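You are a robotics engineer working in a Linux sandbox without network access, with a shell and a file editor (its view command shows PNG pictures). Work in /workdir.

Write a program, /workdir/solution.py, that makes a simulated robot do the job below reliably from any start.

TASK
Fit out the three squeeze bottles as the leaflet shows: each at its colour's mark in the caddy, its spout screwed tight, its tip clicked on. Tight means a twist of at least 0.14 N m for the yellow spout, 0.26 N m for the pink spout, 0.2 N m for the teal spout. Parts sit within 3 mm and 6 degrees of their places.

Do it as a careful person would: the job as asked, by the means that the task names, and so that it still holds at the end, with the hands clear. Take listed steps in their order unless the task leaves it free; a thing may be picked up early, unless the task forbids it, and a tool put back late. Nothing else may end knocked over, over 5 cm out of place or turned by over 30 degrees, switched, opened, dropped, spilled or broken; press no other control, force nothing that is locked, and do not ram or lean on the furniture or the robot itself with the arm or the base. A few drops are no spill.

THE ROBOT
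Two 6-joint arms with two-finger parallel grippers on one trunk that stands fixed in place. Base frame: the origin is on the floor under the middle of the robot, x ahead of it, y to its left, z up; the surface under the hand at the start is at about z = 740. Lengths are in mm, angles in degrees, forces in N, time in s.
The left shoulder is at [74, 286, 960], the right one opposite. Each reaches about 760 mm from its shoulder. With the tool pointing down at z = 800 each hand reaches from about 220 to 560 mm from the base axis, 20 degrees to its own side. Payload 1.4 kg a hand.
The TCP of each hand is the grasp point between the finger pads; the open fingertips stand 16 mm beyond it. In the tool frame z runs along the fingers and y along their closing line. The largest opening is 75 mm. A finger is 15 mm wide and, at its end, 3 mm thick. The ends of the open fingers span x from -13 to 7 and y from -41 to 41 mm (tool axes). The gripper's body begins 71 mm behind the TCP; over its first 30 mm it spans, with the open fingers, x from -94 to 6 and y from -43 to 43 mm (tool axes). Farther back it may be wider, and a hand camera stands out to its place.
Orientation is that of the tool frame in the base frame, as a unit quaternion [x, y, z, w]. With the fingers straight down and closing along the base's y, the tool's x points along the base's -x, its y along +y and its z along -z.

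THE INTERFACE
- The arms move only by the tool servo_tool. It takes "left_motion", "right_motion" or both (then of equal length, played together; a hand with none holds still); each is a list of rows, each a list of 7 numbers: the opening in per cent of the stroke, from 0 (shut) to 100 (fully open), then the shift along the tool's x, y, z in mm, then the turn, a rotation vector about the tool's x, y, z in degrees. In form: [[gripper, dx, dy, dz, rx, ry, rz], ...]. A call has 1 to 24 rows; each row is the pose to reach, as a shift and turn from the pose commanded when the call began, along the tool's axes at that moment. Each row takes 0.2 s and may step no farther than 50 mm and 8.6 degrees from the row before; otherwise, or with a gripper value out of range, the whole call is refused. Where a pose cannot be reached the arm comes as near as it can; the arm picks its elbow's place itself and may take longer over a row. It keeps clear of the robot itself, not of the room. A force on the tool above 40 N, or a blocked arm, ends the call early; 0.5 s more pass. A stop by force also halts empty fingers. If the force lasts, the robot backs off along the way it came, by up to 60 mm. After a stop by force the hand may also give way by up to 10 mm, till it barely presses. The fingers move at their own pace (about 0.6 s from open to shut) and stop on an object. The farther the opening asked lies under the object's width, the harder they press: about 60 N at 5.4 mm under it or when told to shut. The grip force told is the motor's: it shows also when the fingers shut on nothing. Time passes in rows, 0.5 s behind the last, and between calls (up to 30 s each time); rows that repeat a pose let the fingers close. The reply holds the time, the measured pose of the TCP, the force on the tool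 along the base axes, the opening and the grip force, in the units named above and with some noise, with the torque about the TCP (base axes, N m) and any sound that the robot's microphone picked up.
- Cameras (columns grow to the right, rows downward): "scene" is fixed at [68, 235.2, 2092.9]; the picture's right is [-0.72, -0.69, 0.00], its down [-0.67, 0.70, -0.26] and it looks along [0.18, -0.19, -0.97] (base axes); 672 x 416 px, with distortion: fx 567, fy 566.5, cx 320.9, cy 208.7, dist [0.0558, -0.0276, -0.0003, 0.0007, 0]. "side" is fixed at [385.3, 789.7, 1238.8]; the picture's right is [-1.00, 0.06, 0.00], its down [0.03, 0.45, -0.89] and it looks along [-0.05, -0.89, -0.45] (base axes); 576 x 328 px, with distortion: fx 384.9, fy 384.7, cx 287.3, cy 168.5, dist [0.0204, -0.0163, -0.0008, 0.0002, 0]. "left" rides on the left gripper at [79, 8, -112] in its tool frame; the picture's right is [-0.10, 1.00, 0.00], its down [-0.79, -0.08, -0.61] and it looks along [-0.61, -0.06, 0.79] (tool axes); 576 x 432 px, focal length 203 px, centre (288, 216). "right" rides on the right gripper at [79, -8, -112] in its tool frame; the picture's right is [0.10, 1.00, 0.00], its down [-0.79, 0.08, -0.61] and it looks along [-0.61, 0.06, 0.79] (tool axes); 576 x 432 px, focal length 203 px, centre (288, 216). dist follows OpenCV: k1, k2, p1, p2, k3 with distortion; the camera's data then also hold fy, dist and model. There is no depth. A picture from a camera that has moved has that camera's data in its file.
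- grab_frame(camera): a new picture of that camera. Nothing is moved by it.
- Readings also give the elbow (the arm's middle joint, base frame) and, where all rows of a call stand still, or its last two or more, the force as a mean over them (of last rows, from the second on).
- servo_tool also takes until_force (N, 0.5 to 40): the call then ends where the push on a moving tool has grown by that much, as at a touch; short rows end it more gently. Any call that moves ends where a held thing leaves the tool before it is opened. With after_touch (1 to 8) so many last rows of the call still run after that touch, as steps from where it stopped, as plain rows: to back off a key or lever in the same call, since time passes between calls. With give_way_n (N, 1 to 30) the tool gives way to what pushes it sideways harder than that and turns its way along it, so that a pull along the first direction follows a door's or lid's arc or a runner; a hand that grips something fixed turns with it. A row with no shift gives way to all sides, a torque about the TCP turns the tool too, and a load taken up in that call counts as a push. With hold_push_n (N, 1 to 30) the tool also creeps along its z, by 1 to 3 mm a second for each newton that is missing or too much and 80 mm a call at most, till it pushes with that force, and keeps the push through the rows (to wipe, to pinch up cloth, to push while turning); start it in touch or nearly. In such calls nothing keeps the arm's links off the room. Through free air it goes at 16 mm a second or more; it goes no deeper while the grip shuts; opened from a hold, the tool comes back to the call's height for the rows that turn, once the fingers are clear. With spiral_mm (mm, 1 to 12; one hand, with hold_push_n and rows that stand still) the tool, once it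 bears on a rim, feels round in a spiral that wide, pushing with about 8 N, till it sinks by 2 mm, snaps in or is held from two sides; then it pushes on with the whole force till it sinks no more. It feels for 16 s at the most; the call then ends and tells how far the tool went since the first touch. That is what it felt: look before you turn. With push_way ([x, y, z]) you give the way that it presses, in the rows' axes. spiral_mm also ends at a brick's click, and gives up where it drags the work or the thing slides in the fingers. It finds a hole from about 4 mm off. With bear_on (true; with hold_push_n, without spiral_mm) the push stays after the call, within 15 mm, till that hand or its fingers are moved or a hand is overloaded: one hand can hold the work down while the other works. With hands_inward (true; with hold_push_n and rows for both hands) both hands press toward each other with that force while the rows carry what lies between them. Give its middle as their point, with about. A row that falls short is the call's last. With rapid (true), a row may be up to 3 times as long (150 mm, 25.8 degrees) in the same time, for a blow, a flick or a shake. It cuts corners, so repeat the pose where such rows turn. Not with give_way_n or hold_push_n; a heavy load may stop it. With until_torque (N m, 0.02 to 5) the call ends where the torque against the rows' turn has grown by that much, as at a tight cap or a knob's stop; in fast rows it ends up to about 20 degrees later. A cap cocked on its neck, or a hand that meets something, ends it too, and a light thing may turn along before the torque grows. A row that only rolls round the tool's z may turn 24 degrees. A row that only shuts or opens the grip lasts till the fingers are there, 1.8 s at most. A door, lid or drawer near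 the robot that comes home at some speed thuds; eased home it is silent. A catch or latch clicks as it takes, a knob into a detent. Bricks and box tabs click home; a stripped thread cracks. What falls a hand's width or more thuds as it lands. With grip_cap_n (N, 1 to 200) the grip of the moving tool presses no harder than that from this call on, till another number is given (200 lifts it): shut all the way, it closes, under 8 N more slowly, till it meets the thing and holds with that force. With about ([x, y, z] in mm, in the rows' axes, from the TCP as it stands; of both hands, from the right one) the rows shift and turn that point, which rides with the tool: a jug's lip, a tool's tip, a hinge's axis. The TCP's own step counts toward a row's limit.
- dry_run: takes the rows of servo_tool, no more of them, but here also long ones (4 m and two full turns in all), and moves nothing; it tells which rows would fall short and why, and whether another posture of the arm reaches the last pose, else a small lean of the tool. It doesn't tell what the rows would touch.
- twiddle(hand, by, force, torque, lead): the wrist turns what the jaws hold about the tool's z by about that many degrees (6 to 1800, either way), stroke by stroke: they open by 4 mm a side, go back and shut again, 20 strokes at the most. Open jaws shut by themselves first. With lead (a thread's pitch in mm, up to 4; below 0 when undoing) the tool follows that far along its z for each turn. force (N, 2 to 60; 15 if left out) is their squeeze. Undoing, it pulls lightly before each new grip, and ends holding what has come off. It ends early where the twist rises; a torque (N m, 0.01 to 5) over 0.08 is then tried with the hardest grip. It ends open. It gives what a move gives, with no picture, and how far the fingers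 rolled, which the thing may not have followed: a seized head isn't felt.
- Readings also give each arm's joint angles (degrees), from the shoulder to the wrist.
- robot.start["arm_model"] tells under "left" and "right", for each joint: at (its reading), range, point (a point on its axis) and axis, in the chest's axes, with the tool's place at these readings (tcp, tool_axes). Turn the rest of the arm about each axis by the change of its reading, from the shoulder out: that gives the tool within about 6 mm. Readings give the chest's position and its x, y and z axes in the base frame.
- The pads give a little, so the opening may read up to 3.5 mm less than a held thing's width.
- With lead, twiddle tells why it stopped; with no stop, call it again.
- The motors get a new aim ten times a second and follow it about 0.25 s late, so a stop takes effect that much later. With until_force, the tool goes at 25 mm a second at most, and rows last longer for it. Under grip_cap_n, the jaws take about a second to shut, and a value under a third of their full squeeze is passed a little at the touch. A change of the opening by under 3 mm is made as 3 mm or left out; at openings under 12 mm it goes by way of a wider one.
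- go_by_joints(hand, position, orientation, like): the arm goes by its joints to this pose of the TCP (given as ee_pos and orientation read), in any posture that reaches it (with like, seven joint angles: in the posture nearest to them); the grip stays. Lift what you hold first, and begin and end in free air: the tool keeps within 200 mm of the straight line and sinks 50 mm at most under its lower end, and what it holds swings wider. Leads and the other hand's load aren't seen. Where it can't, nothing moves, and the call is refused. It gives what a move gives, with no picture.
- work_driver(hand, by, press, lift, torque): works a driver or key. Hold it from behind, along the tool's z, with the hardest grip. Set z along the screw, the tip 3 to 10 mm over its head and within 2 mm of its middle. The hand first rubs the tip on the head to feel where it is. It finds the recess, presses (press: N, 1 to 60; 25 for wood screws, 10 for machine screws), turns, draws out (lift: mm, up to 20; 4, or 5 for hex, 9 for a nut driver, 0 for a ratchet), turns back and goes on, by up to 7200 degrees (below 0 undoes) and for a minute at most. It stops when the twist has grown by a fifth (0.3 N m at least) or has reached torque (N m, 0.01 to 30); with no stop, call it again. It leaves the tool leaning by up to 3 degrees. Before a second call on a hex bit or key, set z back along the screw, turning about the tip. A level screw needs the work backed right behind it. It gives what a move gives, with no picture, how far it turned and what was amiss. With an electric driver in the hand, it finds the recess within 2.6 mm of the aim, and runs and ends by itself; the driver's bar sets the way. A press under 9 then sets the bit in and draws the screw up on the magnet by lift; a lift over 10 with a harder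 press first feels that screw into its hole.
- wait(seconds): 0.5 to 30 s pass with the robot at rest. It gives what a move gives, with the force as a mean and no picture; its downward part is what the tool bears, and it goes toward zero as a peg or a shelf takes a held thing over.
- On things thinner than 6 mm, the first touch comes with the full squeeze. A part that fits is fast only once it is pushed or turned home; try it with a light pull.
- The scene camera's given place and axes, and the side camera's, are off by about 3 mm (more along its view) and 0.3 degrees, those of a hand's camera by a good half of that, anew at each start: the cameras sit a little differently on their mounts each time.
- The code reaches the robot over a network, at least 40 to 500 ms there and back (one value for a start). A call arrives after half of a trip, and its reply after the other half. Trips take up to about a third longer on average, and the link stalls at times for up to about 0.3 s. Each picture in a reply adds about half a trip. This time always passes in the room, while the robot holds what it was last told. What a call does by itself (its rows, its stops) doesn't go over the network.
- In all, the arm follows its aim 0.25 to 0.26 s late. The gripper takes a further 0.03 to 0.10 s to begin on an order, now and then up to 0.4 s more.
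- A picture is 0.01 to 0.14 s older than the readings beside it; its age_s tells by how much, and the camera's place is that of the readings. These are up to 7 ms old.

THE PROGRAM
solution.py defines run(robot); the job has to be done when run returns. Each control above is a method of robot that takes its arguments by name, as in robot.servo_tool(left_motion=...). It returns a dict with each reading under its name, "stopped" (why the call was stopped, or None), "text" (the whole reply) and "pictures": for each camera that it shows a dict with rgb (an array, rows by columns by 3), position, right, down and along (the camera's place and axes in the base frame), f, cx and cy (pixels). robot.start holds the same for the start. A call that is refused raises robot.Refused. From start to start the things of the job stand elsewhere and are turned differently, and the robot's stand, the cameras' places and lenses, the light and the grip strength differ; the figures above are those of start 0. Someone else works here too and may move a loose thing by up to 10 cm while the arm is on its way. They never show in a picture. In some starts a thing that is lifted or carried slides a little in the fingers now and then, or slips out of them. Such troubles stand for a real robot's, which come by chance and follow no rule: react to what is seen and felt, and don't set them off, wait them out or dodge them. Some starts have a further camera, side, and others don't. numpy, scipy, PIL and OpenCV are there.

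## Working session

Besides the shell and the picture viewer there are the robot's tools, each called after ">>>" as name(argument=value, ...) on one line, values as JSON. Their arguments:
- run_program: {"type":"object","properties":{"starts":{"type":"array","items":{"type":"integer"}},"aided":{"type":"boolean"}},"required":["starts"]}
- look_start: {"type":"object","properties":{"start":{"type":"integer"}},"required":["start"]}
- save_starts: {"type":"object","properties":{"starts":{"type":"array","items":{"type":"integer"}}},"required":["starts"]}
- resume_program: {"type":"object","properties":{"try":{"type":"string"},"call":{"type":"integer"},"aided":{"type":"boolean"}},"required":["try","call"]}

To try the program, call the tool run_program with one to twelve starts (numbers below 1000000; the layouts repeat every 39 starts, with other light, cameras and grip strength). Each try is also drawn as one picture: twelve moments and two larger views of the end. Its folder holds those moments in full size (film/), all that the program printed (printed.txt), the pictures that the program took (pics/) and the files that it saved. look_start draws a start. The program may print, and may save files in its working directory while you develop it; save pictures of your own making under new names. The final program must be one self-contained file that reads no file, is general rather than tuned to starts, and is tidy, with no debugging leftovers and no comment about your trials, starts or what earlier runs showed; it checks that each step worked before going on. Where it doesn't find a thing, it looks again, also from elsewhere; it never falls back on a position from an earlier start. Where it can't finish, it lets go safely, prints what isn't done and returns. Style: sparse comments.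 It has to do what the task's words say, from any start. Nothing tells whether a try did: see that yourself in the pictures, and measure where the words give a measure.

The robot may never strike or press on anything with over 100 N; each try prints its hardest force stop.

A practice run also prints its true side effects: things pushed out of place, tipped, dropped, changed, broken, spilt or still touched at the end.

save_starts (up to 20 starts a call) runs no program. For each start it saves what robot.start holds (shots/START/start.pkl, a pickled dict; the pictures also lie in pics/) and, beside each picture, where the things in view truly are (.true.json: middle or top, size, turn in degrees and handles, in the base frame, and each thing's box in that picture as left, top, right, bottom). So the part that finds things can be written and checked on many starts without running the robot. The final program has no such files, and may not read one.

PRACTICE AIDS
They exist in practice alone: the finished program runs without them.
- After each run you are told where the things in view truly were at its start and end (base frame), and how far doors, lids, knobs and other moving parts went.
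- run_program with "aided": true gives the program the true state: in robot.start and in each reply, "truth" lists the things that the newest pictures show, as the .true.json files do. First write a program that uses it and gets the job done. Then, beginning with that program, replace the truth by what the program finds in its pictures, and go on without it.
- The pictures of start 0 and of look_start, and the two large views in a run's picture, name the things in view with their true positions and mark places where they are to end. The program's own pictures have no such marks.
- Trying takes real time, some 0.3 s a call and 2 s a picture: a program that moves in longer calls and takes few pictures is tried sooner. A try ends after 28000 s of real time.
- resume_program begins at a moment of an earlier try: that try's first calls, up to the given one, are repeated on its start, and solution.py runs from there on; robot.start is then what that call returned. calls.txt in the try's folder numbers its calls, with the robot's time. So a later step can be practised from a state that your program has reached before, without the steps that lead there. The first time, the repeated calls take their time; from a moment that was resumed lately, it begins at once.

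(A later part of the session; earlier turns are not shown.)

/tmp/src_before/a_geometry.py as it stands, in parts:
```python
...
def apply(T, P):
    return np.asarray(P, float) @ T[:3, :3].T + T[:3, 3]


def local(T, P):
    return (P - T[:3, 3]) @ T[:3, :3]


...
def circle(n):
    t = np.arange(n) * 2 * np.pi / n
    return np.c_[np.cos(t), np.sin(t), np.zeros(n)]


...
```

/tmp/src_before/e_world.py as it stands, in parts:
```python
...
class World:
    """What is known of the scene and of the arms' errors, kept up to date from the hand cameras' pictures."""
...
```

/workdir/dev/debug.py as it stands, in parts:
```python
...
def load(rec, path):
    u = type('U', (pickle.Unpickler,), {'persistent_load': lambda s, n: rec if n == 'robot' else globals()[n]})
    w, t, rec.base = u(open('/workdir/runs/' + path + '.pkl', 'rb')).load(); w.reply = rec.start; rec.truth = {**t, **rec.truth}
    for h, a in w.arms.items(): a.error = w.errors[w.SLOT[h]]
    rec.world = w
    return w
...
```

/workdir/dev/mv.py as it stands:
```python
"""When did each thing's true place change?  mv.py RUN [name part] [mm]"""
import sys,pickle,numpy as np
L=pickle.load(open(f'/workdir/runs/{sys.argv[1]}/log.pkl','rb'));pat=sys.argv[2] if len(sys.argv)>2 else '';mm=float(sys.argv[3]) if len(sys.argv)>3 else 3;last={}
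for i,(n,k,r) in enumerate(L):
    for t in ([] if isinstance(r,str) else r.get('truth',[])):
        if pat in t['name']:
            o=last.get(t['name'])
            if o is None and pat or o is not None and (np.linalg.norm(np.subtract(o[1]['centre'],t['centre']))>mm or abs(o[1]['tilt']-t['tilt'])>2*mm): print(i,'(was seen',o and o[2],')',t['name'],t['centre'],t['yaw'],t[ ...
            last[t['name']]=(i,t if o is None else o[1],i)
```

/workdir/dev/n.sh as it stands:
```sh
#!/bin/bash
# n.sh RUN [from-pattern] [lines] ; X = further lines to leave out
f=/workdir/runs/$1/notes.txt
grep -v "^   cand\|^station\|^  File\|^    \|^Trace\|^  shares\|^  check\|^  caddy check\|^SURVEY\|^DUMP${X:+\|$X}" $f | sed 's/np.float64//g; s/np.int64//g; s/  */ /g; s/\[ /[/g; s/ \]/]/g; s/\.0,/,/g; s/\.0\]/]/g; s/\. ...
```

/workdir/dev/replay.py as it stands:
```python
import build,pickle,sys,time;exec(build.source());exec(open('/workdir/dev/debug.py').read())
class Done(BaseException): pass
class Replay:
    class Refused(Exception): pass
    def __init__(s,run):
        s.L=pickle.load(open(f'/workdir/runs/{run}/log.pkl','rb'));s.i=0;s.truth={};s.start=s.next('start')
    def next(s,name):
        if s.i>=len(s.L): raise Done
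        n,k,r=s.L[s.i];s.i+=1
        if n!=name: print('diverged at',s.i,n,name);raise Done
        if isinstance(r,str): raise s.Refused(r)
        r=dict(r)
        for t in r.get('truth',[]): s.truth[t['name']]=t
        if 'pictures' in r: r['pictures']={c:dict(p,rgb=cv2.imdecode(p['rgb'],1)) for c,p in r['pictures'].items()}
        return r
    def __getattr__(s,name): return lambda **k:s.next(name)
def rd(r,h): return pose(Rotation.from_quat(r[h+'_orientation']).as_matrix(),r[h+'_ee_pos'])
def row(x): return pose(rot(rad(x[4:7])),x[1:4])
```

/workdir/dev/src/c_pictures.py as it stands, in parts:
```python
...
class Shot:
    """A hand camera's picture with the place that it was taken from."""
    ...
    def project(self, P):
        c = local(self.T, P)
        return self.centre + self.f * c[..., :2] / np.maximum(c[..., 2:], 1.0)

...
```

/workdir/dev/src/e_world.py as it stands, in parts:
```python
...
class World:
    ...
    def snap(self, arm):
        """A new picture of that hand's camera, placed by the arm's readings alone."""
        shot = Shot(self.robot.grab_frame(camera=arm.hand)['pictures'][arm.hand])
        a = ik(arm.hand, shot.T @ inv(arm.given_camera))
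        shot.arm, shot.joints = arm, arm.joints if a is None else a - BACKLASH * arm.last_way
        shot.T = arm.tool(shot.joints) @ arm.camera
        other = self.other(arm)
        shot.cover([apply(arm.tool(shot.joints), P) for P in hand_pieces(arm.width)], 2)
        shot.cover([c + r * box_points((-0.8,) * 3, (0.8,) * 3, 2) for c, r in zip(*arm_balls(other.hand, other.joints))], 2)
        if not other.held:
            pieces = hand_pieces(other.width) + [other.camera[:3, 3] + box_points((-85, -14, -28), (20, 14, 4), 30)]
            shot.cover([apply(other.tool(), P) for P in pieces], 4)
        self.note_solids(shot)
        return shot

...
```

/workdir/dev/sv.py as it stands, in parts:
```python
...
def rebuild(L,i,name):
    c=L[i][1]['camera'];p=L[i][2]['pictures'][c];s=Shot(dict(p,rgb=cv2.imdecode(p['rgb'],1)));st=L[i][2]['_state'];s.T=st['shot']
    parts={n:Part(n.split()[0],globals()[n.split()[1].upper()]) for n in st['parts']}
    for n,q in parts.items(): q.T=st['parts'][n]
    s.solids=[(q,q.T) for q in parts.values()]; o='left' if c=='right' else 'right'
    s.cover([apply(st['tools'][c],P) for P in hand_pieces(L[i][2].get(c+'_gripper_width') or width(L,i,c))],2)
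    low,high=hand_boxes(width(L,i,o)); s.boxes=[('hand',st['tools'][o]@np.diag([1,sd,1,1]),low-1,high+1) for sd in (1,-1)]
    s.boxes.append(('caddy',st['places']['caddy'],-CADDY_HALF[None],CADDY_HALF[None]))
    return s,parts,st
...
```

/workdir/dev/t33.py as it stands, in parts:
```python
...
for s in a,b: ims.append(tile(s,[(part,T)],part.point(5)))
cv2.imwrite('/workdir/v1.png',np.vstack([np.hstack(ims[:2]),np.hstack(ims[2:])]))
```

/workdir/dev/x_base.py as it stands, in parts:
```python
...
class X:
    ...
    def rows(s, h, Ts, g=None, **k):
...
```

>>> run_program(starts=[16,18,2,0,34,3], aided=true)

```text
start 16: the program ran to its end; ended at 1715 s after 1000 calls; force stops 0; side effects: none; picture: runs/024_start16/film.png
truly, at the start (base frame, mm): bottle caddy middle [473.0, -15.0, 767.0], turned 132.0 degrees; yellow squeeze bottle middle [497.0, 147.0, 801.0], turned -174.0 degrees; pink squeeze bottle middle [521.0, 238.0, 801.0], turned -52.0 degrees; teal squeeze bottle middle [332.0, 201.0, 801.0], turned 18.0 degrees; yellow spout middle [485.0, -259.0, 765.0], turned 166.0 degrees; yellow tip middle [354.0, -62.0, 758.0], turned -92.0 degrees; pink spout middle [400.0, -201.0, 765.0], turned -111.0 degrees; pink tip middle [302.0, 60.0, 749.0], turned 151.0 degrees; teal spout middle [472.0, -157.0, 765.0], turned 62.0 degrees; teal tip middle [319.0, -43.0, 755.0], turned 56.0 degrees; bottle board middle [416.0, 6.0, 744.0], turned -92.0 degrees; bottle leaflet middle [725.0, 40.0, 873.0], turned -91.0 degrees
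truly, at the end (base frame, mm): bottle caddy middle [436.0, -24.0, 767.0], turned 132.0 degrees; yellow squeeze bottle middle [478.0, -70.0, 809.0], turned 24.0 degrees; pink squeeze bottle middle [436.0, -24.0, 809.0], turned -141.0 degrees; teal squeeze bottle middle [394.0, 22.0, 809.0], turned -16.0 degrees; yellow spout middle [478.0, -70.0, 870.0], turned 74.0 degrees; yellow tip middle [354.0, -62.0, 758.0], turned -92.0 degrees; pink spout middle [436.0, -24.0, 870.0], turned 53.0 degrees; pink tip middle [302.0, 60.0, 749.0], turned 151.0 degrees; teal spout middle [474.0, -158.0, 765.0], turned -28.0 degrees; teal tip middle [320.0, -42.0, 755.0], turned 56.0 degrees
Trouble: the yellow spout does not go on
Trouble: the right arm was stopped
Not found: pink spout, yellow spout
Trouble: the caddy is not where it was
Not found: pink spout, yellow spout
Trouble: the pink bottle is not where it was
Not found: pink spout, yellow spout
Trouble: the caddy is not where it was
Not done: pink bottle, yellow bottle, teal bottle, pink spout, yellow spout, teal spout, pink tip, yellow tip, teal tip

start 18: the program ran to its end; ended at 974 s after 494 calls; force stops 0; side effects: sq pink is still touched; sq pink spout does not stay where it was left; picture: runs/024_start18/film.png
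truly, at the start (base frame, mm): bottle caddy middle [500.0, -40.0, 767.0], turned -90.0 degrees; yellow squeeze bottle middle [497.0, 148.0, 801.0], turned 160.0 degrees; pink squeeze bottle middle [487.0, 219.0, 801.0], turned -179.0 degrees; teal squeeze bottle middle [412.0, 191.0, 801.0], turned 102.0 degrees; yellow spout middle [474.0, -380.0, 752.0], turned -127.0 degrees; yellow tip middle [343.0, -129.0, 746.0], turned -134.0 degrees; pink spout middle [451.0, -238.0, 765.0], turned 156.0 degrees; pink tip middle [434.0, 40.0, 755.0], turned -116.0 degrees; teal spout middle [542.0, -239.0, 765.0], turned 158.0 degrees; teal tip middle [432.0, -15.0, 755.0], turned 24.0 degrees; bottle board middle [465.0, -40.0, 744.0], turned -90.0 degrees
truly, at the end (base frame, mm): bottle caddy middle [451.0, -54.0, 767.0], turned -25.0 degrees; yellow squeeze bottle middle [377.0, -445.0, 792.0], turned 91.0 degrees; pink squeeze bottle middle [451.0, -52.0, 850.0], turned 86.0 degrees; teal squeeze bottle middle [507.0, -80.0, 809.0], turned 77.0 degrees; yellow spout middle [422.0, -293.0, 770.0], turned -114.0 degrees; yellow tip middle [343.0, -129.0, 746.0], turned -134.0 degrees; pink spout middle [452.0, -52.0, 911.0], turned 69.0 degrees; pink tip middle [435.0, 39.0, 755.0], turned -71.0 degrees; teal spout middle [543.0, -237.0, 765.0], turned 69.0 degrees; teal tip middle [388.0, -176.0, 755.0], turned 127.0 degrees; bottle board middle [465.0, -40.0, 744.0], turned -90.0 degrees; bottle leaflet middle [752.0, 4.0, 873.0], turned -94.0 degrees
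[ WARN:0@97.370] global loadsave.cpp:1063 imwrite_ Unsupported depth image for selected encoder is fallbacked to CV_8U.
Trouble: a straight move is out of reach
Trouble: the yellow spout is not where it was
Not found: pink spout

start 2: the program ran to its end; ended at 1056 s after 575 calls; force stops 0; side effects: none; picture: runs/024_start2/film.png
truly, at the start (base frame, mm): bottle caddy middle [500.0, 60.0, 767.0], turned -90.0 degrees; yellow squeeze bottle middle [456.0, 230.0, 801.0], turned -117.0 degrees; pink squeeze bottle middle [543.0, 309.0, 801.0], turned 134.0 degrees; teal squeeze bottle middle [302.0, 309.0, 761.0], turned 91.0 degrees; yellow spout middle [458.0, -187.0, 765.0], turned -141.0 degrees; yellow tip middle [405.0, -10.0, 758.0], turned -90.0 degrees; pink spout middle [401.0, -108.0, 765.0], turned 103.0 degrees; pink tip middle [405.0, 184.0, 755.0], turned 32.0 degrees; teal spout middle [549.0, -115.0, 765.0], turned 108.0 degrees; teal tip middle [421.0, 45.0, 755.0], turned -58.0 degrees; bottle board middle [465.0, 60.0, 744.0], turned -90.0 degrees
truly, at the end (base frame, mm): bottle caddy middle [439.0, 87.0, 767.0], turned -156.0 degrees; yellow squeeze bottle middle [496.0, 112.0, 809.0], turned -157.0 degrees; pink squeeze bottle middle [440.0, 87.0, 809.0], turned 68.0 degrees; teal squeeze bottle middle [383.0, 62.0, 809.0], turned -34.0 degrees; yellow spout middle [496.0, 112.0, 870.0], turned -88.0 degrees; yellow tip middle [405.0, -10.0, 758.0], turned -90.0 degrees; pink spout middle [440.0, 87.0, 870.0], turned -97.0 degrees; pink tip middle [407.0, 184.0, 755.0], turned 24.0 degrees; teal spout middle [552.0, -115.0, 765.0], turned 19.0 degrees; teal tip middle [307.0, -1.0, 746.0], turned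 26.0 degrees; bottle board middle [465.0, 60.0, 744.0], turned -90.0 degrees; bottle leaflet middle [782.0, 67.0, 873.0], turned -83.0 degrees
[ WARN:0@120.530] global loadsave.cpp:1063 imwrite_ Unsupported depth image for selected encoder is fallbacked to CV_8U.
Trouble: the caddy is not where it was

start 0: the program ran to its end; ended at 2340 s after 1194 calls; force stops 0; side effects: none; picture: runs/024_start0/film.png
truly, at the start (base frame, mm): bottle caddy middle [400.0, -40.0, 767.0], turned -90.0 degrees; yellow squeeze bottle middle [454.0, 122.0, 801.0], turned -151.0 degrees; pink squeeze bottle middle [406.0, 293.0, 761.0], turned 179.0 degrees; teal squeeze bottle middle [318.0, 195.0, 801.0], turned -54.0 degrees; yellow spout middle [427.0, -355.0, 752.0], turned -172.0 degrees; yellow tip middle [343.0, -88.0, 755.0], turned 38.0 degrees; pink spout middle [291.0, -210.0, 765.0], turned -63.0 degrees; pink tip middle [267.0, 32.0, 755.0], turned 21.0 degrees; teal spout middle [431.0, -196.0, 765.0], turned 67.0 degrees; teal tip middle [287.0, -63.0, 755.0], turned 59.0 degrees; bottle board middle [365.0, -40.0, 744.0], turned -90.0 degrees; bottle leaflet middle [666.0, -72.0, 873.0], turned -105.0 degrees
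truly, at the end (base frame, mm): bottle caddy middle [376.0, -30.0, 767.0], turned -32.0 degrees; yellow squeeze bottle middle [324.0, 2.0, 809.0], turned -160.0 degrees; pink squeeze bottle middle [376.0, -30.0, 809.0], turned 95.0 degrees; teal squeeze bottle middle [428.0, -63.0, 809.0], turned -70.0 degrees; yellow spout middle [405.0, 286.0, 752.0], turned 144.0 degrees; yellow tip middle [343.0, -88.0, 755.0], turned 38.0 degrees; pink spout middle [376.0, -30.0, 870.0], turned -157.0 degrees; pink tip middle [267.0, 32.0, 755.0], turned 21.0 degrees; teal spout middle [428.0, -63.0, 875.0], turned -67.0 degrees; teal tip middle [287.0, -63.0, 755.0], turned 59.0 degrees
Trouble: the yellow spout does not go on
Trouble: the yellow spout does not go on
Trouble: the caddy is not where it was
Not found: pink spout, caddy's marks
Trouble: the marks on the caddy cannot be read
Not found: pink spout, caddy's marks
Trouble: the marks on the caddy cannot be read
Not done: pink bottle, yellow bottle, teal bottle, pink spout, yellow spout, teal spout, pink tip, yellow tip, teal tip

start 34: the program ran to its end; ended at 347 s after 117 calls; force stops 0; side effects: none; picture: runs/024_start34/film.png
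truly, at the start (base frame, mm): bottle caddy middle [621.0, -92.0, 766.0], turned -94.0 degrees; yellow squeeze bottle middle [522.0, 52.0, 801.0], turned 153.0 degrees; pink squeeze bottle middle [563.0, 132.0, 801.0], turned 143.0 degrees; teal squeeze bottle middle [463.0, 173.0, 801.0], turned -63.0 degrees; yellow spout middle [523.0, -360.0, 765.0], turned -62.0 degrees; yellow tip middle [430.0, -121.0, 755.0], turned 58.0 degrees; pink spout middle [409.0, -262.0, 765.0], turned 13.0 degrees; pink tip middle [496.0, -15.0, 755.0], turned -67.0 degrees; teal spout middle [521.0, -285.0, 765.0], turned 16.0 degrees; teal tip middle [425.0, -66.0, 755.0], turned -80.0 degrees; bottle board middle [513.0, -96.0, 744.0], turned -92.0 degrees
truly, at the end (base frame, mm): bottle caddy middle [621.0, -92.0, 766.0], turned -94.0 degrees; yellow squeeze bottle middle [522.0, 52.0, 801.0], turned 153.0 degrees; pink squeeze bottle middle [563.0, 132.0, 801.0], turned 143.0 degrees; teal squeeze bottle middle [463.0, 173.0, 801.0], turned -63.0 degrees; yellow spout middle [523.0, -360.0, 765.0], turned -62.0 degrees; yellow tip middle [430.0, -121.0, 755.0], turned 58.0 degrees; pink spout middle [409.0, -262.0, 765.0], turned 13.0 degrees; pink tip middle [496.0, -15.0, 755.0], turned -67.0 degrees; teal spout middle [521.0, -285.0, 765.0], turned 16.0 degrees; teal tip middle [425.0, -66.0, 755.0], turned -80.0 degrees
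Trouble: no place for the caddy lets both hands work
Trouble: no place for the caddy lets both hands work
Trouble: no place for the caddy lets both hands work
Trouble: no place for the caddy lets both hands work
Trouble: no place for the caddy lets both hands work
Not done: pink bottle, yellow bottle, teal bottle, pink spout, yellow spout, teal spout, pink tip, yellow tip, teal tip

start 3: the program ran to its end; ended at 1862 s after 1033 calls; force stops 0; side effects: none; picture: runs/024_start3/film.png
truly, at the start (base frame, mm): bottle caddy middle [520.0, 58.0, 767.0], turned 127.0 degrees; yellow squeeze bottle middle [542.0, 209.0, 801.0], turned 84.0 degrees; pink squeeze bottle middle [619.0, 317.0, 784.0], turned -18.0 degrees; teal squeeze bottle middle [452.0, 226.0, 801.0], turned 85.0 degrees; yellow spout middle [487.0, -194.0, 765.0], turned -30.0 degrees; yellow tip middle [336.0, 15.0, 746.0], turned -137.0 degrees; pink spout middle [347.0, -191.0, 752.0], turned 52.0 degrees; pink tip middle [401.0, 159.0, 755.0], turned -6.0 degrees; teal spout middle [530.0, -105.0, 765.0], turned -3.0 degrees; teal tip middle [357.0, 114.0, 750.0], turned -153.0 degrees; bottle board middle [465.0, 60.0, 744.0], turned -90.0 degrees
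truly, at the end (base frame, mm): bottle caddy middle [447.0, 22.0, 767.0], turned -155.0 degrees; yellow squeeze bottle middle [503.0, 48.0, 809.0], turned 85.0 degrees; pink squeeze bottle middle [447.0, 22.0, 809.0], turned -9.0 degrees; teal squeeze bottle middle [390.0, -4.0, 809.0], turned 24.0 degrees; yellow spout middle [444.0, 276.0, 761.0], turned 28.0 degrees; yellow tip middle [310.0, 50.0, 746.0], turned 53.0 degrees; pink spout middle [447.0, 22.0, 870.0], turned 108.0 degrees; pink tip middle [401.0, 159.0, 755.0], turned -6.0 degrees; teal spout middle [530.0, -105.0, 765.0], turned -3.0 degrees; teal tip middle [300.0, 13.0, 746.0], turned -167.0 degrees
[ WARN:0@94.421] global loadsave.cpp:1063 imwrite_ Unsupported depth image for selected encoder is fallbacked to CV_8U.
Trouble: the grip missed the yellow tip
Trouble: the teal tip lies otherwise than it seemed
Trouble: the caddy is not where it was
Trouble: the caddy is not where it was
Trouble: the yellow spout does not go on
Trouble: the yellow spout is not where it was
Not done: yellow spout, teal spout, pink tip, yellow tip, teal tip
```

```bash
cd /workdir/dev; for s in 16 18 2 0 3; do echo == $s; grep -E "^(put .* spout|TROUBLE|MOVE .*spout|lookouts)|Error|Trouble" ../runs/024_start$s/notes.txt | sed 's/np.float64//g; s/  */ /g; s/\[ /[/g; s/\.0,/,/g; s/\.0\]/]/g; s/ spout//; s/true//g' | awk '/^put/{printf "  %s:%s(%s)", substr($2,1,1), $10, $4; next} /^look/{next} {printf "\n%s", substr($0,1,110)}'; echo; done
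```

```text
== 16

MOVE pink via right -48 [0. 0. 8.5] [406 -197 771] l41 > [385 -232 768] l-35 cost 4.67 call 149  [402, -202, 7
MOVE pink last right 8 [0. 0. 8.5] [384 -233 766] l8 > [435 -17 871] l8 cost 1.54 call 168  [383, -232, 770] y  p:8.12(0.87)  p:0.52(0.65)
MOVE yellow last right -64 [0. 0. 8.5] [496 -263 773] l25 > [494 -53 866] l-63 cost 3.20 call 328  [484, -261,  y:7.81(0.10)  y:9.21(0.40)  y:10.77(0.48)  y:9.03(0.27)  y:9.05(0.34)  y:7.95(0.21)  y:9.71(0.24)  y:9.86(0.85)
TROUBLE the yellow does not go on call 575 carry_out
MOVE yellow last right -8 [0. 0. 8.5] [363 -174 767] l-7 > [491 -45 871] l-8 cost 2.02 call 611  [358, -174, 7  y:5.49(0.25)  y:5.99(0.28)  y:6.07(0.63)  y:0.40(0.84)
TROUBLE the right arm was stopped call 836 tighten
TROUBLE the caddy is not where it was call 893 _looking
TROUBLE the pink bottle is not where it was call 946 sight
TROUBLE the caddy is not where it was call 998 _looking
== 18

TROUBLE a straight move is out of reach call 155 dip_onto
MOVE pink last right -64 [0. 0. 11.5] [451 -243 775] l26 > [449 -64 869] l-64 cost 4.54 call 237  [452, -236,   p:9.84(0.46)  p:-0.77(0.22)
MOVE yellow via right -64 [0. 0. 8.5] [471 -386 762] l53 > [415 -295 770] l-40 cost 5.40 call 358  [474, -380,
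TROUBLE the yellow is not where it was call 382 set_down
TypeError: 'NoneType' object is not subscriptable
== 2

MOVE pink last left -64 [0. 0. 8.5] [408 -115 772] l28 > [448 93 866] l-64 cost 3.90 call 193  [404, -107, 765  p:7.88(0.39)  p:9.82(0.28)  p:9.12(0.20)  p:0.63(0.65)
MOVE yellow via right -42 [0. 0. 8.5] [469 -183 771] l47 > [316 -93 759] l-29 cost 4.41 call 379  [460, -189, 
MOVE yellow last left 8 [0. 0. 8.5] [316 -90 757] l8 > [503 111 871] l8 cost 1.70 call 402  [310, -90, 761] y-
TROUBLE the caddy is not where it was call 419 _looking
MOVE yellow last left -8 [0. 0. 8.5] [432 300 767] l-7 > [504 112 871] l-7 cost 1.95 call 454  [426, 299, 770]  y:9.06(0.39)  y:1.14(0.47)
AttributeError: 'NoneType' object has no attribute 'stroke'
== 0

MOVE pink via right -102 [0. 0. 8.5] [302 -204 773] l-12 > [359 -277 774] l16 cost 6.18 call 142  [291, -210, 
MOVE pink last left -64 [0. 0. 8.5] [357 -270 771] l54 > [382 -22 866] l-63 cost 3.81 call 161  [355, -267, 76  p:7.74(0.27)  p:-0.66(0.23)
MOVE yellow via right -112 [0. 0. 8.5] [437 -361 765] l6 > [363 -155 774] l5 cost 6.20 call 305  [427, -355, 7
MOVE yellow last left -72 [0. 0. 8.5] [360 -148 772] l47 > [328 10 865] l-71 cost 4.18 call 327  [356, -148, 7  y:8.22(0.20)  y:7.80(0.49)  y:9.02(0.56)  y:8.53(0.28)  y:4.12(0.33)  y:9.80(0.31)  y:7.62(0.31)  y:9.82(0.38)
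TROUBLE the yellow does not go on call 579 carry_out
MOVE yellow last left -80 [0. 0. 8.5] [397 285 763] l39 > [327 11 864] l-79 cost 7.67 call 616  [405, 288, 751  y:7.64(1.73)  y:8.24(3.78)  y:7.57(0.36)  y:7.52(0.11)  y:8.35(0.37)  y:10.29(1.57)  y:9.95(0.32)  y:8.25(0.26)
TROUBLE the yellow does not go on call 934 carry_out
MOVE teal via right 78 [0. 0. 8.5] [421 -192 773] l-16 > [394 -220 769] l53 cost 5.13 call 972  [431, -196, 76
MOVE teal last right 0 [0. 0. 8.5] [398 -224 766] l0 > [431 -59 871] l0 cost 1.56 call 993  [396, -228, 770] y  t:8.46(0.25)  t:8.48(0.33)  t:7.70(0.37)  t:0.82(0.50)
TROUBLE the caddy is not where it was call 1099 _looking
TROUBLE the marks on the caddy cannot be read call 1146 run
TROUBLE the marks on the caddy cannot be read call 1193 run
== 3

TROUBLE the grip missed the yellow tip call 38 carry_out
TROUBLE the teal tip lies otherwise than it seemed call 72 close_in
MOVE pink via right -124 [0. 0. 8.5] [344 -200 765] l-11 > [310 -93 765] l-6 cost 7.40 call 335  [347, -191, 7
MOVE pink last right -64 [0. 0. 8.5] [312 -102 762] l53 > [449 17 866] l-64 cost 4.53 call 358  [312, -109, 75
TROUBLE the caddy is not where it was call 364 _looking
MOVE pink last right -80 [0. 0. 8.5] [312 -100 764] l38 > [449 16 864] l-80 cost 5.84 call 390  [312, -109, 75  p:8.75(1.64)  p:7.88(0.22)  p:9.10(0.34)  p:7.96(0.29)  p:8.26(0.27)  p:-0.07(0.65)
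MOVE yellow via right 78 [0. 0. 8.5] [481 -201 773] l-16 > [310 -102 760] l53 cost 6.14 call 659  [487, -195, 
TROUBLE the caddy is not where it was call 670 _looking
MOVE yellow via right 118 [0. 0. 8.5] [306 -151 765] l0 > [315 -99 765] l0 cost 6.37 call 703  [317, -152, 751
MOVE yellow last left -72 [0. 0. 8.5] [311 -95 763] l47 > [506 59 865] l-71 cost 4.41 call 724  [308, -95, 751  y:8.11(0.26)  y:10.96(2.03)  y:9.75(0.91)  y:8.50(0.62)  y:10.97(0.31)  y:8.70(0.63)  y:10.77(0.34)  y:8.06(3.04)
TROUBLE the yellow does not go on call 1019 carry_out
```

```bash
cd /workdir/dev; W=150 ./n.sh 024_start16 "PAIR pink" 24;  W=150 X='^fitted' ./n.sh 024_start2 "PAIR yellow" 60 | awk 'NR<4||NR%2' | tail -22
```

```text
(no output)
```

```bash
cd /workdir/dev; cat > t37.py <<'EOF'
import pickle,sys,re,numpy as np
np.set_printoptions(precision=1,suppress=True)
for run in sys.argv[1:]:
    L=pickle.load(open(f'/workdir/runs/{run}/log.pkl','rb'));cur=None;rows=[]
    def flush():
        if rows: r=np.array(rows);print(run[4:],cur,len(r),'true-measured',r[:,:3].mean(0),'sd',r[:,:3].std(0),'tilt meas/true',r[:,3:].mean(0),'|',look)
        rows.clear()
    for l in open(f'/workdir/runs/{run}/notes.txt'):
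        if l.startswith('MOVE'): flush();cur=' '.join(l.split()[1:6]);name=' '.join(l.split()[1:3]);look=''
        if l.startswith('lookouts'): look=' '.join(re.findall(r', (\d+)\)',l)[:2])+' '+' '.join(re.findall(r' l-?\d+',l))
        if l.startswith('  over') and 'bottle' not in name:
            i=int(l.split()[-1])-1;st=L[i][2]['_state'];un=name.split()[0]+(' bottle' if 'spout' in name else ' spout')
            a,b=[np.array(eval(x)) for x in re.findall(r'true (\[[^]]*\])',l)];A,B=st['parts'][name],st['parts'][un]
            ha,hb=(21,52.5) if 'spout' in name else (9.45,21)
            rows.append([*((a-b)-(A[:3,3]+ha*A[:3,2]-B[:3,3]-hb*B[:3,2])),np.degrees(np.arccos(A[2,2])),int(re.findall(r' t(\d+)',l)[0])])
    flush()
EOF
python t37.py 024_start{16,18,2,0,3} 023_start16; grep -c . ../runs/024_start*/notes.txt; grep -n "PAIR" ../runs/024_start*/notes.txt | cut -c1-120
```

```text
start16 pink spout last right 8 6 true-measured [ 0.5  0.3 -0. ] sd [0.5 0.4 0.6] tilt meas/true [1.9 0.8] | 270 315  l55  l37
start16 yellow spout last right -64 22 true-measured [ 0.6  0.1 -0.7] sd [0.8 0.4 0.7] tilt meas/true [2.4 2. ] | 15 285  l42  l54
start16 yellow spout last right -8 13 true-measured [ 2.3 -1.6  3. ] sd [0.6 0.7 0.3] tilt meas/true [1.4 2.2] | 
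start18 pink spout last right -64 2 true-measured [ 1.  -0.6  0.3] sd [0.4 0.2 0.7] tilt meas/true [1.6 2. ] | 0 270  l36  l55
start2 pink spout last left -64 8 true-measured [0.8 0.  0.3] sd [0.4 0.5 0.6] tilt meas/true [1.9 1.8] | 45 105  l37  l37
start2 yellow spout last left -8 5 true-measured [ 0.7  0.1 -0.4] sd [0.1 0.4 0.3] tilt meas/true [2.2 1.8] | 45 105  l37  l55
start0 pink spout last left -64 5 true-measured [ 1.1 -0.9  0.2] sd [0.3 0.3 0.5] tilt meas/true [1.9 2.2] | 15 90  l37  l36
start0 yellow spout last left -72 23 true-measured [-0.1 -0.2 -0.3] sd [0.5 0.4 0.3] tilt meas/true [1.8 1.5] | 30 90  l23  l55
start0 yellow spout last left -80 30 true-measured [-0.6  0.5  0.2] sd [0.5 0.6 0.4] tilt meas/true [1.3 1.6] | 60 120  l54  l55
start0 teal spout last right 0 9 true-measured [ 0.8 -0.3 -0.3] sd [0.4 0.3 0.4] tilt meas/true [1.5 1.9] | 285 315  l36  l54
start3 pink spout last right -80 16 true-measured [ 0.1 -0.5  0.1] sd [0.4 0.3 0.5] tilt meas/true [1.1 1.1] | 255 315  l54  l54
start3 yellow spout last left -72 28 true-measured [ 0.4 -0.4 -0.3] sd [0.4 0.4 0.4] tilt meas/true [1.5 1.6] | 45 105  l37  l54
start16 None 5 true-measured [  1.6 221.7 118.7] sd [ 1.5  1.  12.2] tilt meas/true [89.7  1.4] | 30 105  l36  l37
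../runs/024_start0/notes.txt:805
../runs/024_start16/notes.txt:687
../runs/024_start18/notes.txt:337
../runs/024_start2/notes.txt:347
../runs/024_start3/notes.txt:612
../runs/024_start34/notes.txt:204
../runs/024_start0/notes.txt:186:PAIR pink 3.99 left 60 -62 0 -29.01 40.00
../runs/024_start16/notes.txt:201:PAIR pink 4.60 left 65 -62 8 -12.90 50.00
../runs/024_start16/notes.txt:463:PAIR yellow 5.38 left 75 -70 16 10.61 50.00
../runs/024_start18/notes.txt:200:PAIR pink 3.68 left 70 -62 0 -27.59 50.00
../runs/024_start2/notes.txt:229:PAIR pink 3.41 right 295 -62 0 80.99 60.00
../runs/024_start3/notes.txt:380:PAIR pink 4.96 right 295 -62 8 54.55 40.00
```

```bash
cd /workdir/dev; grep -A22 "MOVE yellow spout last left -72" ../runs/024_start0/notes.txt | grep "over\|put\|off" | sed 's/  */ /g; s/\.0,/,/g; s/\.0\]/]/g' | cut -c1-170; python lv2.py 024_start0 366 392 "yellow spout" "yellow squeeze bottle" | grep -v " se r" | cut -c1-160
```

```text
 over 0.48 [1.6 1. 2.5] 4.03 tilt 2.31 [ -4.1 2.1 113.7] true [321, 6, 890] y15 t2 true [325, 3, 809] y-158 t0 call 354
 off 6.72 2.31 8.67
 over 0.53 [ 0.8 -0.4 -0.6] 3.95 tilt 0.75 [ 1.9 0.2 108.3] true [327, 3, 885] y16 t1 true [325, 3, 809] y-158 t0 call 364
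 off 1.14 0.75 3.30
 over 0.63 [ 1.6 -0.4 -0.6] 5.49 tilt 1.04 [ 4. -0.4 113.3] true [328, 2, 891] y16 t1 true [325, 3, 809] y-158 t0 call 374
366 se l 3 p 321.8 6.2 884.4 mv 0.0 0.1 -0.1 0.2 -0.0 -0.9 lag -0.0 -0.4 -0.1 -0.3 -1.3 0.1 w 31.1 [327   3 889] y16 t2 [325   3 809] y-158 t0  
367 se l 3 p 322.0 6.1 884.5 mv 0.0 -0.1 0.1 -0.2 0.0 0.3 lag -0.0 -0.2 -0.3 0.1 -1.5 0.7 w 31.1 [327   3 889] y16 t2 [325   3 809] y-158 t0  
368 se l 3 p 323.1 5.6 885.7 mv 0.0 0.2 -0.3 0.3 -0.5 0.3 lag -0.0 -0.5 0.1 -0.4 -1.2 0.6 w 31.1 [328   2 891] y16 t1 [325   3 809] y-158 t0  
369 pic l [328   2 891] y16 t1 [325   3 809] y-158 t0
370 pic r [328   2 891] y16 t1 [325   3 809] y-158 t0
373 pic r [328   2 891] y16 t1 [325   3 809] y-158 t0
374 se l 4 p 320.0 6.5 881.0 mv -0.0 1.8 0.1 1.4 -1.7 -1.2 lag 0.0 0.7 -0.2 0.4 -1.2 -0.5 w 31.1 [325   3 886] y16 t3 [325   3 809] y-158 t0  
375 se l 3 p 320.5 6.6 882.8 mv 0.1 -0.2 0.2 -0.6 -0.6 -0.5 lag -0.1 -0.2 -0.4 0.5 -1.2 -0.3 w 31.1 [326   3 888] y16 t3 [325   3 809] y-158 t0  
376 se l 3 p 322.9 5.7 887.7 mv 0.0 -1.0 -0.3 0.0 0.6 1.0 lag -0.0 -1.5 0.1 -0.1 0.9 0.1 w 31.1 [328   2 892] y17 t3 [325   3 809] y-158 t0  
377 se l 4 p 319.8 5.4 883.4 mv -0.3 0.2 -0.1 0.3 1.3 -0.4 lag -0.6 -0.6 -0.0 -0.4 0.8 0.4 w 31.1 [326   3 888] y16 t1 [325   3 809] y-158 t0  
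378 se l 3 p 319.3 4.8 883.7 mv -0.1 0.1 -0.2 0.4 -0.0 -0.2 lag -0.5 -0.5 0.0 -0.5 -0.2 0.9 w 31.1 [326   3 888] y16 t1 [325   3 809] y-158 t0  
379 pic l [326   3 889] y16 t1 [325   3 809] y-158 t0
380 pic r [326   3 889] y16 t1 [325   3 809] y-158 t0
383 pic r [325   2 889] y16 t1 [325   3 809] y-158 t0
384 se l 4 p 321.3 4.0 884.0 mv 0.0 -0.9 -0.2 -0.9 1.7 0.8 lag -0.1 -1.7 0.0 -1.0 0.8 0.4 w 30.8 [326   2 888] y15 t1 [325   3 809] y-158 t0  
385 se l 3 p 320.8 4.3 883.6 mv -0.0 0.1 -0.1 0.1 -0.0 -0.8 lag -0.0 -0.5 -0.1 -0.2 -0.2 -0.4 w 30.8 [326   2 888] y15 t2 [325   3 809] y-158 t0  
386 se l 9 p 318.7 4.6 876.9 mv -0.0 2.4 -0.2 1.3 -2.0 -0.1 lag -0.0 1.7 0.0 -1.5 1.8 0.2 w 30.8 [325   2 883] y16 t2 [324   3 809] y-157 t0  
387 pic l [325   2 883] y16 t2 [324   3 809] y-157 t0
388 se l 6 p 320.5 3.7 888.1 mv -0.0 -1.8 0.0 0.6 -0.1 0.5 lag -0.0 -1.5 -0.2 1.4 -0.1 -0.4 w 30.8 [326   1 892] y16 t2 [325   3 809] y-157 t0  
389 pic l [326   1 892] y16 t2 [325   3 809] y-157 t0
390 pic r [326   1 892] y16 t2 [325   3 809] y-157 t0
```

```bash
cd /workdir/dev; show(){ grep -A$3 "$2" ../runs/$1/notes.txt | grep -E "^(PAIR|miss|grip|step|relax|off|STOP|TROUBLE)" | sed 's/  */ /g; s/\[ /[/g; s/ \]/]/g; s/\. / /g; s/\.\]/]/g; s/Mz //' | cut -c1-125; }; show 024_start16 "PAIR pink" 45 | head -24; show 024_start16 "PAIR yellow" 70 | awk 'NR<5||NR%2||/STOP|relax|heard/' | head -30; show 024_start18 "PAIR pink" 50 | tail -14
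```

```text
PAIR pink 4.60 left 65 -62 8 -12.90 50.00
miss 0.52
miss 1.21
grip 0.04 -0.04 lag [-0.2 -0.5 -0.5] hd 75.6 155.1 [430 -17 871] 94 t1 [430 -17 810] -121 t1
step 0.20 -0.20 lag [-0.5 -0.6 -1.7] hd 70.5 155.2 [430 -17 871] 89 t0 [430 -17 810] -121 t1
step 0.33 -0.27 lag [-0.3 -0.4 -2.4] hd 65.2 155.0 [429 -17 871] 84 t1 [430 -17 811] -121 t1
step 0.42 -0.36 lag [-0.7 -0.4 -2.9] hd 59.3 154.9 [429 -17 872] 78 t1 [430 -17 811] -121 t1
step 0.54 -0.48 lag [-0.6 -0.1 -3.9] hd 53.9 154.9 [429 -17 872] 72 t1 [430 -17 811] -121 t1
relax 0.14 -0.15 lag [-0.3 -0 -0.2] hd 54.3 154.9 [429 -17 872] 73 t1 [430 -17 811] -121 t1
off 0.01 -0.03 lag [0.6 -0.1 -0.8] hd 54.2 154.9 [429 -17 872] 73 t1 [430 -17 811] -121 t1
gripped yellow spout 0.18 30.40 53.7
PAIR yellow 5.38 left 75 -70 16 10.61 50.00
miss 1.05
miss 0.71
grip -0.03 0.00 lag [-0.1 0.5 0.4] hd 103.3 164.9 [487 -45 871] -151 t0 [487 -45 810] 137 t0
step 0.19 -0.11 lag [-0.2 -1 -1.7] hd 98.0 164.9 [487 -45 871] -156 t0 [487 -45 810] 137 t0
step 0.34 -0.24 lag [-0.3 -1.3 -2.5] hd 86.3 164.9 [486 -45 871] -168 t0 [486 -45 810] 137 t0
step 0.58 -0.57 lag [-0.1 -1.4 -4.4] hd 75.7 164.8 [486 -46 871] -178 t1 [486 -47 810] 132 t1
step 0.91 -0.84 lag [-0.6 -1.3 -6] hd 64.9 164.3 [483 -45 872] 171 t1 [483 -47 811] 122 t1
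relax 0.11 -0.17 lag [-0.2 -0.2 -0.7] hd 57.4 164.3 [482 -47 872] 164 t2 [482 -49 811] 114 t2
step 0.45 -0.43 lag [-0.2 -0.9 -3.4] hd 95.1 164.5 [484 -48 871] 161 t2 [483 -50 810] 111 t2
step 0.91 -0.86 lag [-0.3 -0.9 -6.1] hd 85.3 164.2 [483 -48 871] 151 t3 [482 -51 810] 102 t3
step 0.66 -0.61 lag [-0.6 0.1 -4.6] hd 71.3 164.3 [483 -48 871] 137 t3 [482 -51 810] 87 t3
step 0.78 -0.73 lag [-0.2 0.7 -5.5] hd 59.5 164.3 [482 -51 871] 125 t4 [480 -54 811] 76 t4
relax 0.12 -0.20 lag [-0.2 0.1 -0.6] hd 52.4 164.3 [483 -52 871] 118 t3 [480 -55 810] 68 t3
step 0.56 -0.47 lag [-0.1 -1 -4] hd 94.2 164.6 [485 -51 872] 115 t4 [482 -54 811] 66 t4
step 0.29 -0.30 lag [-0.3 0.1 -2.8] hd 80.2 164.6 [484 -53 872] 102 t4 [481 -56 811] 52 t4
step 0.19 -0.16 lag [0.4 1.6 -2.2] hd 67.1 164.7 [485 -56 872] 88 t5 [481 -59 812] 38 t5
STOPPED stopped in row 3 (left hand): the held thing left the tool; the commanded pose is now the measured one []
PAIR pink 3.68 left 70 -62 0 -27.59 50.00
miss 0.89
miss 0.57
grip 0.03 -0.03 lag [-0.1 -0.8 -0.8] hd 58.7 160.1 [452 -53 871] 100 t0 [451 -53 810] 96 t0
step 0.16 -0.12 lag [-0.3 -0.2 -1.6] hd 53.3 160.1 [452 -53 871] 95 t0 [451 -53 810] 96 t0
step 0.21 -0.24 lag [-0.4 -0 -2.2] hd 47.7 159.9 [451 -53 870] 89 t0 [451 -53 810] 96 t0
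step 0.34 -0.34 lag [-0.5 0.1 -2.7] hd 42.0 159.9 [451 -53 870] 84 t0 [451 -53 810] 96 t0
step 0.51 -0.44 lag [-0.4 0.9 -3.9] hd 36.9 159.7 [451 -53 870] 79 t0 [451 -53 810] 96 t0
relax 0.09 -0.06 lag [-0.2 -0.1 -0.1] hd 36.9 159.7 [451 -53 870] 79 t0 [451 -54 810] 96 t0
off -0.01 -0.03 lag [-0.5 -0.1 0.8] hd 37.1 160.1 [451 -54 870] 79 t0 [451 -54 810] 96 t0
gripped yellow spout 0.30 30.40 56.3
TROUBLE the yellow spout is not where it was call 382 set_down
```

```bash
cd /workdir/dev; for s in 16 2 0 3; do echo "== $s"; python mv.py 024_start$s "bottle caddy" 3 | cut -c1-400 | tail -4; done; grep -h "caddy check\|^SURVEY" ../runs/024_start0/notes.txt | tail -8 | sed 's/  */ /g' | cut -c1-60,330-520
```

```text
== 16
812 (was seen 811 ) bottle caddy [426.0, -24.0, 767.0] 148.0 0
832 (was seen 831 ) bottle caddy [432.0, -20.0, 767.0] 139.0 0
834 (was seen 833 ) bottle caddy [435.0, -17.0, 767.0] 135.0 0
836 (was seen 835 ) bottle caddy [436.0, -24.0, 767.0] 132.0 0
== 2
58 (was seen 57 ) bottle caddy [440.0, 88.0, 768.0] -158.0 1
60 (was seen 59 ) bottle caddy [443.0, 84.0, 770.0] -156.0 0
288 (was seen 287 ) bottle caddy [438.0, 84.0, 767.0] -156.0 0
351 (was seen 350 ) bottle caddy [441.0, 86.0, 767.0] -157.0 0
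== 0
34 (was seen 33 ) bottle caddy [381.0, -30.0, 773.0] -31.0 10
37 (was seen 36 ) bottle caddy [381.0, -29.0, 767.0] -31.0 0
227 (was seen 226 ) bottle caddy [377.0, -27.0, 767.0] -30.0 0
1091 (was seen 1090 ) bottle caddy [376.0, -30.0, 767.0] -32.0 0
== 3
139 (was seen 138 ) bottle caddy [450.0, 21.0, 777.0] -155.0 0
140 (was seen 139 ) bottle caddy [448.0, 22.0, 767.0] -155.0 0
569 (was seen 568 ) bottle caddy [444.0, 19.0, 767.0] -155.0 0
629 (was seen 628 ) bottle caddy [447.0, 21.0, 767.0] -155.0 0
 caddy check 131 779
SURVEY ['pink bottle', 'teal bottle', 'pink spout', 'teal sp | teal tip: 0.71 [-0.5 -0.3 -0.1] t90/90 | caddy [ 89.2 -42.4 -0.5] yaw 67.5 t0/0
 caddy check 291 3329
SURVEY ['pink spout', "caddy's marks"] pink bottle: 0.46 [ 1 0.74 [ -0.3 0.3 -11.3] t90/90 | teal tip: 0.71 [-0.5 -0.2 0.1] t90/90 | caddy [ 55.9 -35.5 -0.5] yaw 59.1 t0/0
 caddy check 101 1462
SURVEY ['pink spout', "caddy's marks"] pink bottle: 0.46 [0..74 [ 0.2 0.8 -18.8] t90/90 | teal tip: 0.71 [-0.5 -0.6 -0. ] t90/90 | caddy [ 51.7 -32.8 0.6] yaw -121.2 t5/0
 caddy check 201 2135
SURVEY ['pink spout', "caddy's marks"] pink bottle: 0.46 [-00.74 [ 0.2 0.8 -9.4] t90/90 | teal tip: 0.71 [-0.5 -0.5 0.1] t90/90 | caddy [ 51.3 -33.8 1.5] yaw 59.5 t5/0
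```

```bash
cd /workdir/dev; cat > lm.py <<'EOF'
"""Landmark overlays: lm.py RUN:call ..."""
from sv import *
ims=[]
for a in sys.argv[1:]:
    run,i=a.split(':');i=int(i);L=pickle.load(open(f'/workdir/runs/{run}/log.pkl','rb'))
    while L[i][0]!='grab_frame': i-=1
    c=L[i][1]['camera'];p=L[i][2]['pictures'][c];im=cv2.imdecode(p['rgb'],1);s=Shot(dict(p,rgb=im));st=L[i-1][2]['_state']
    if len(ims)>=0:
        w=World(Replay(run)) if L[0][2].get('pictures') else None
        s.T=st['tools'][c]@w.arms[c].camera
    im=np.ascontiguousarray(im[...,::-1])
    for n in 'board','caddy':
        P=apply(st['places'][n],World.LANDMARKS[n][0][0])
        for q in s.project(P[local(s.T,P)[:,2]>20]): cv2.circle(im,tuple(q.round().astype(int)),0,(0,255,0),-1)
    cv2.putText(im,f'{a} {i}{c[0]}',(3,14),0,.5,(0,255,0));ims.append(im)
while len(ims)%2: ims.append(0*ims[0])
cv2.imwrite('/workdir/v1.png',np.vstack([np.hstack(ims[i:i+2]) for i in range(0,len(ims),2)]))
EOF
python lm.py 024_start2:419 024_start0:1099 024_start3:364 024_start3:670
```

```text
(no output)
```

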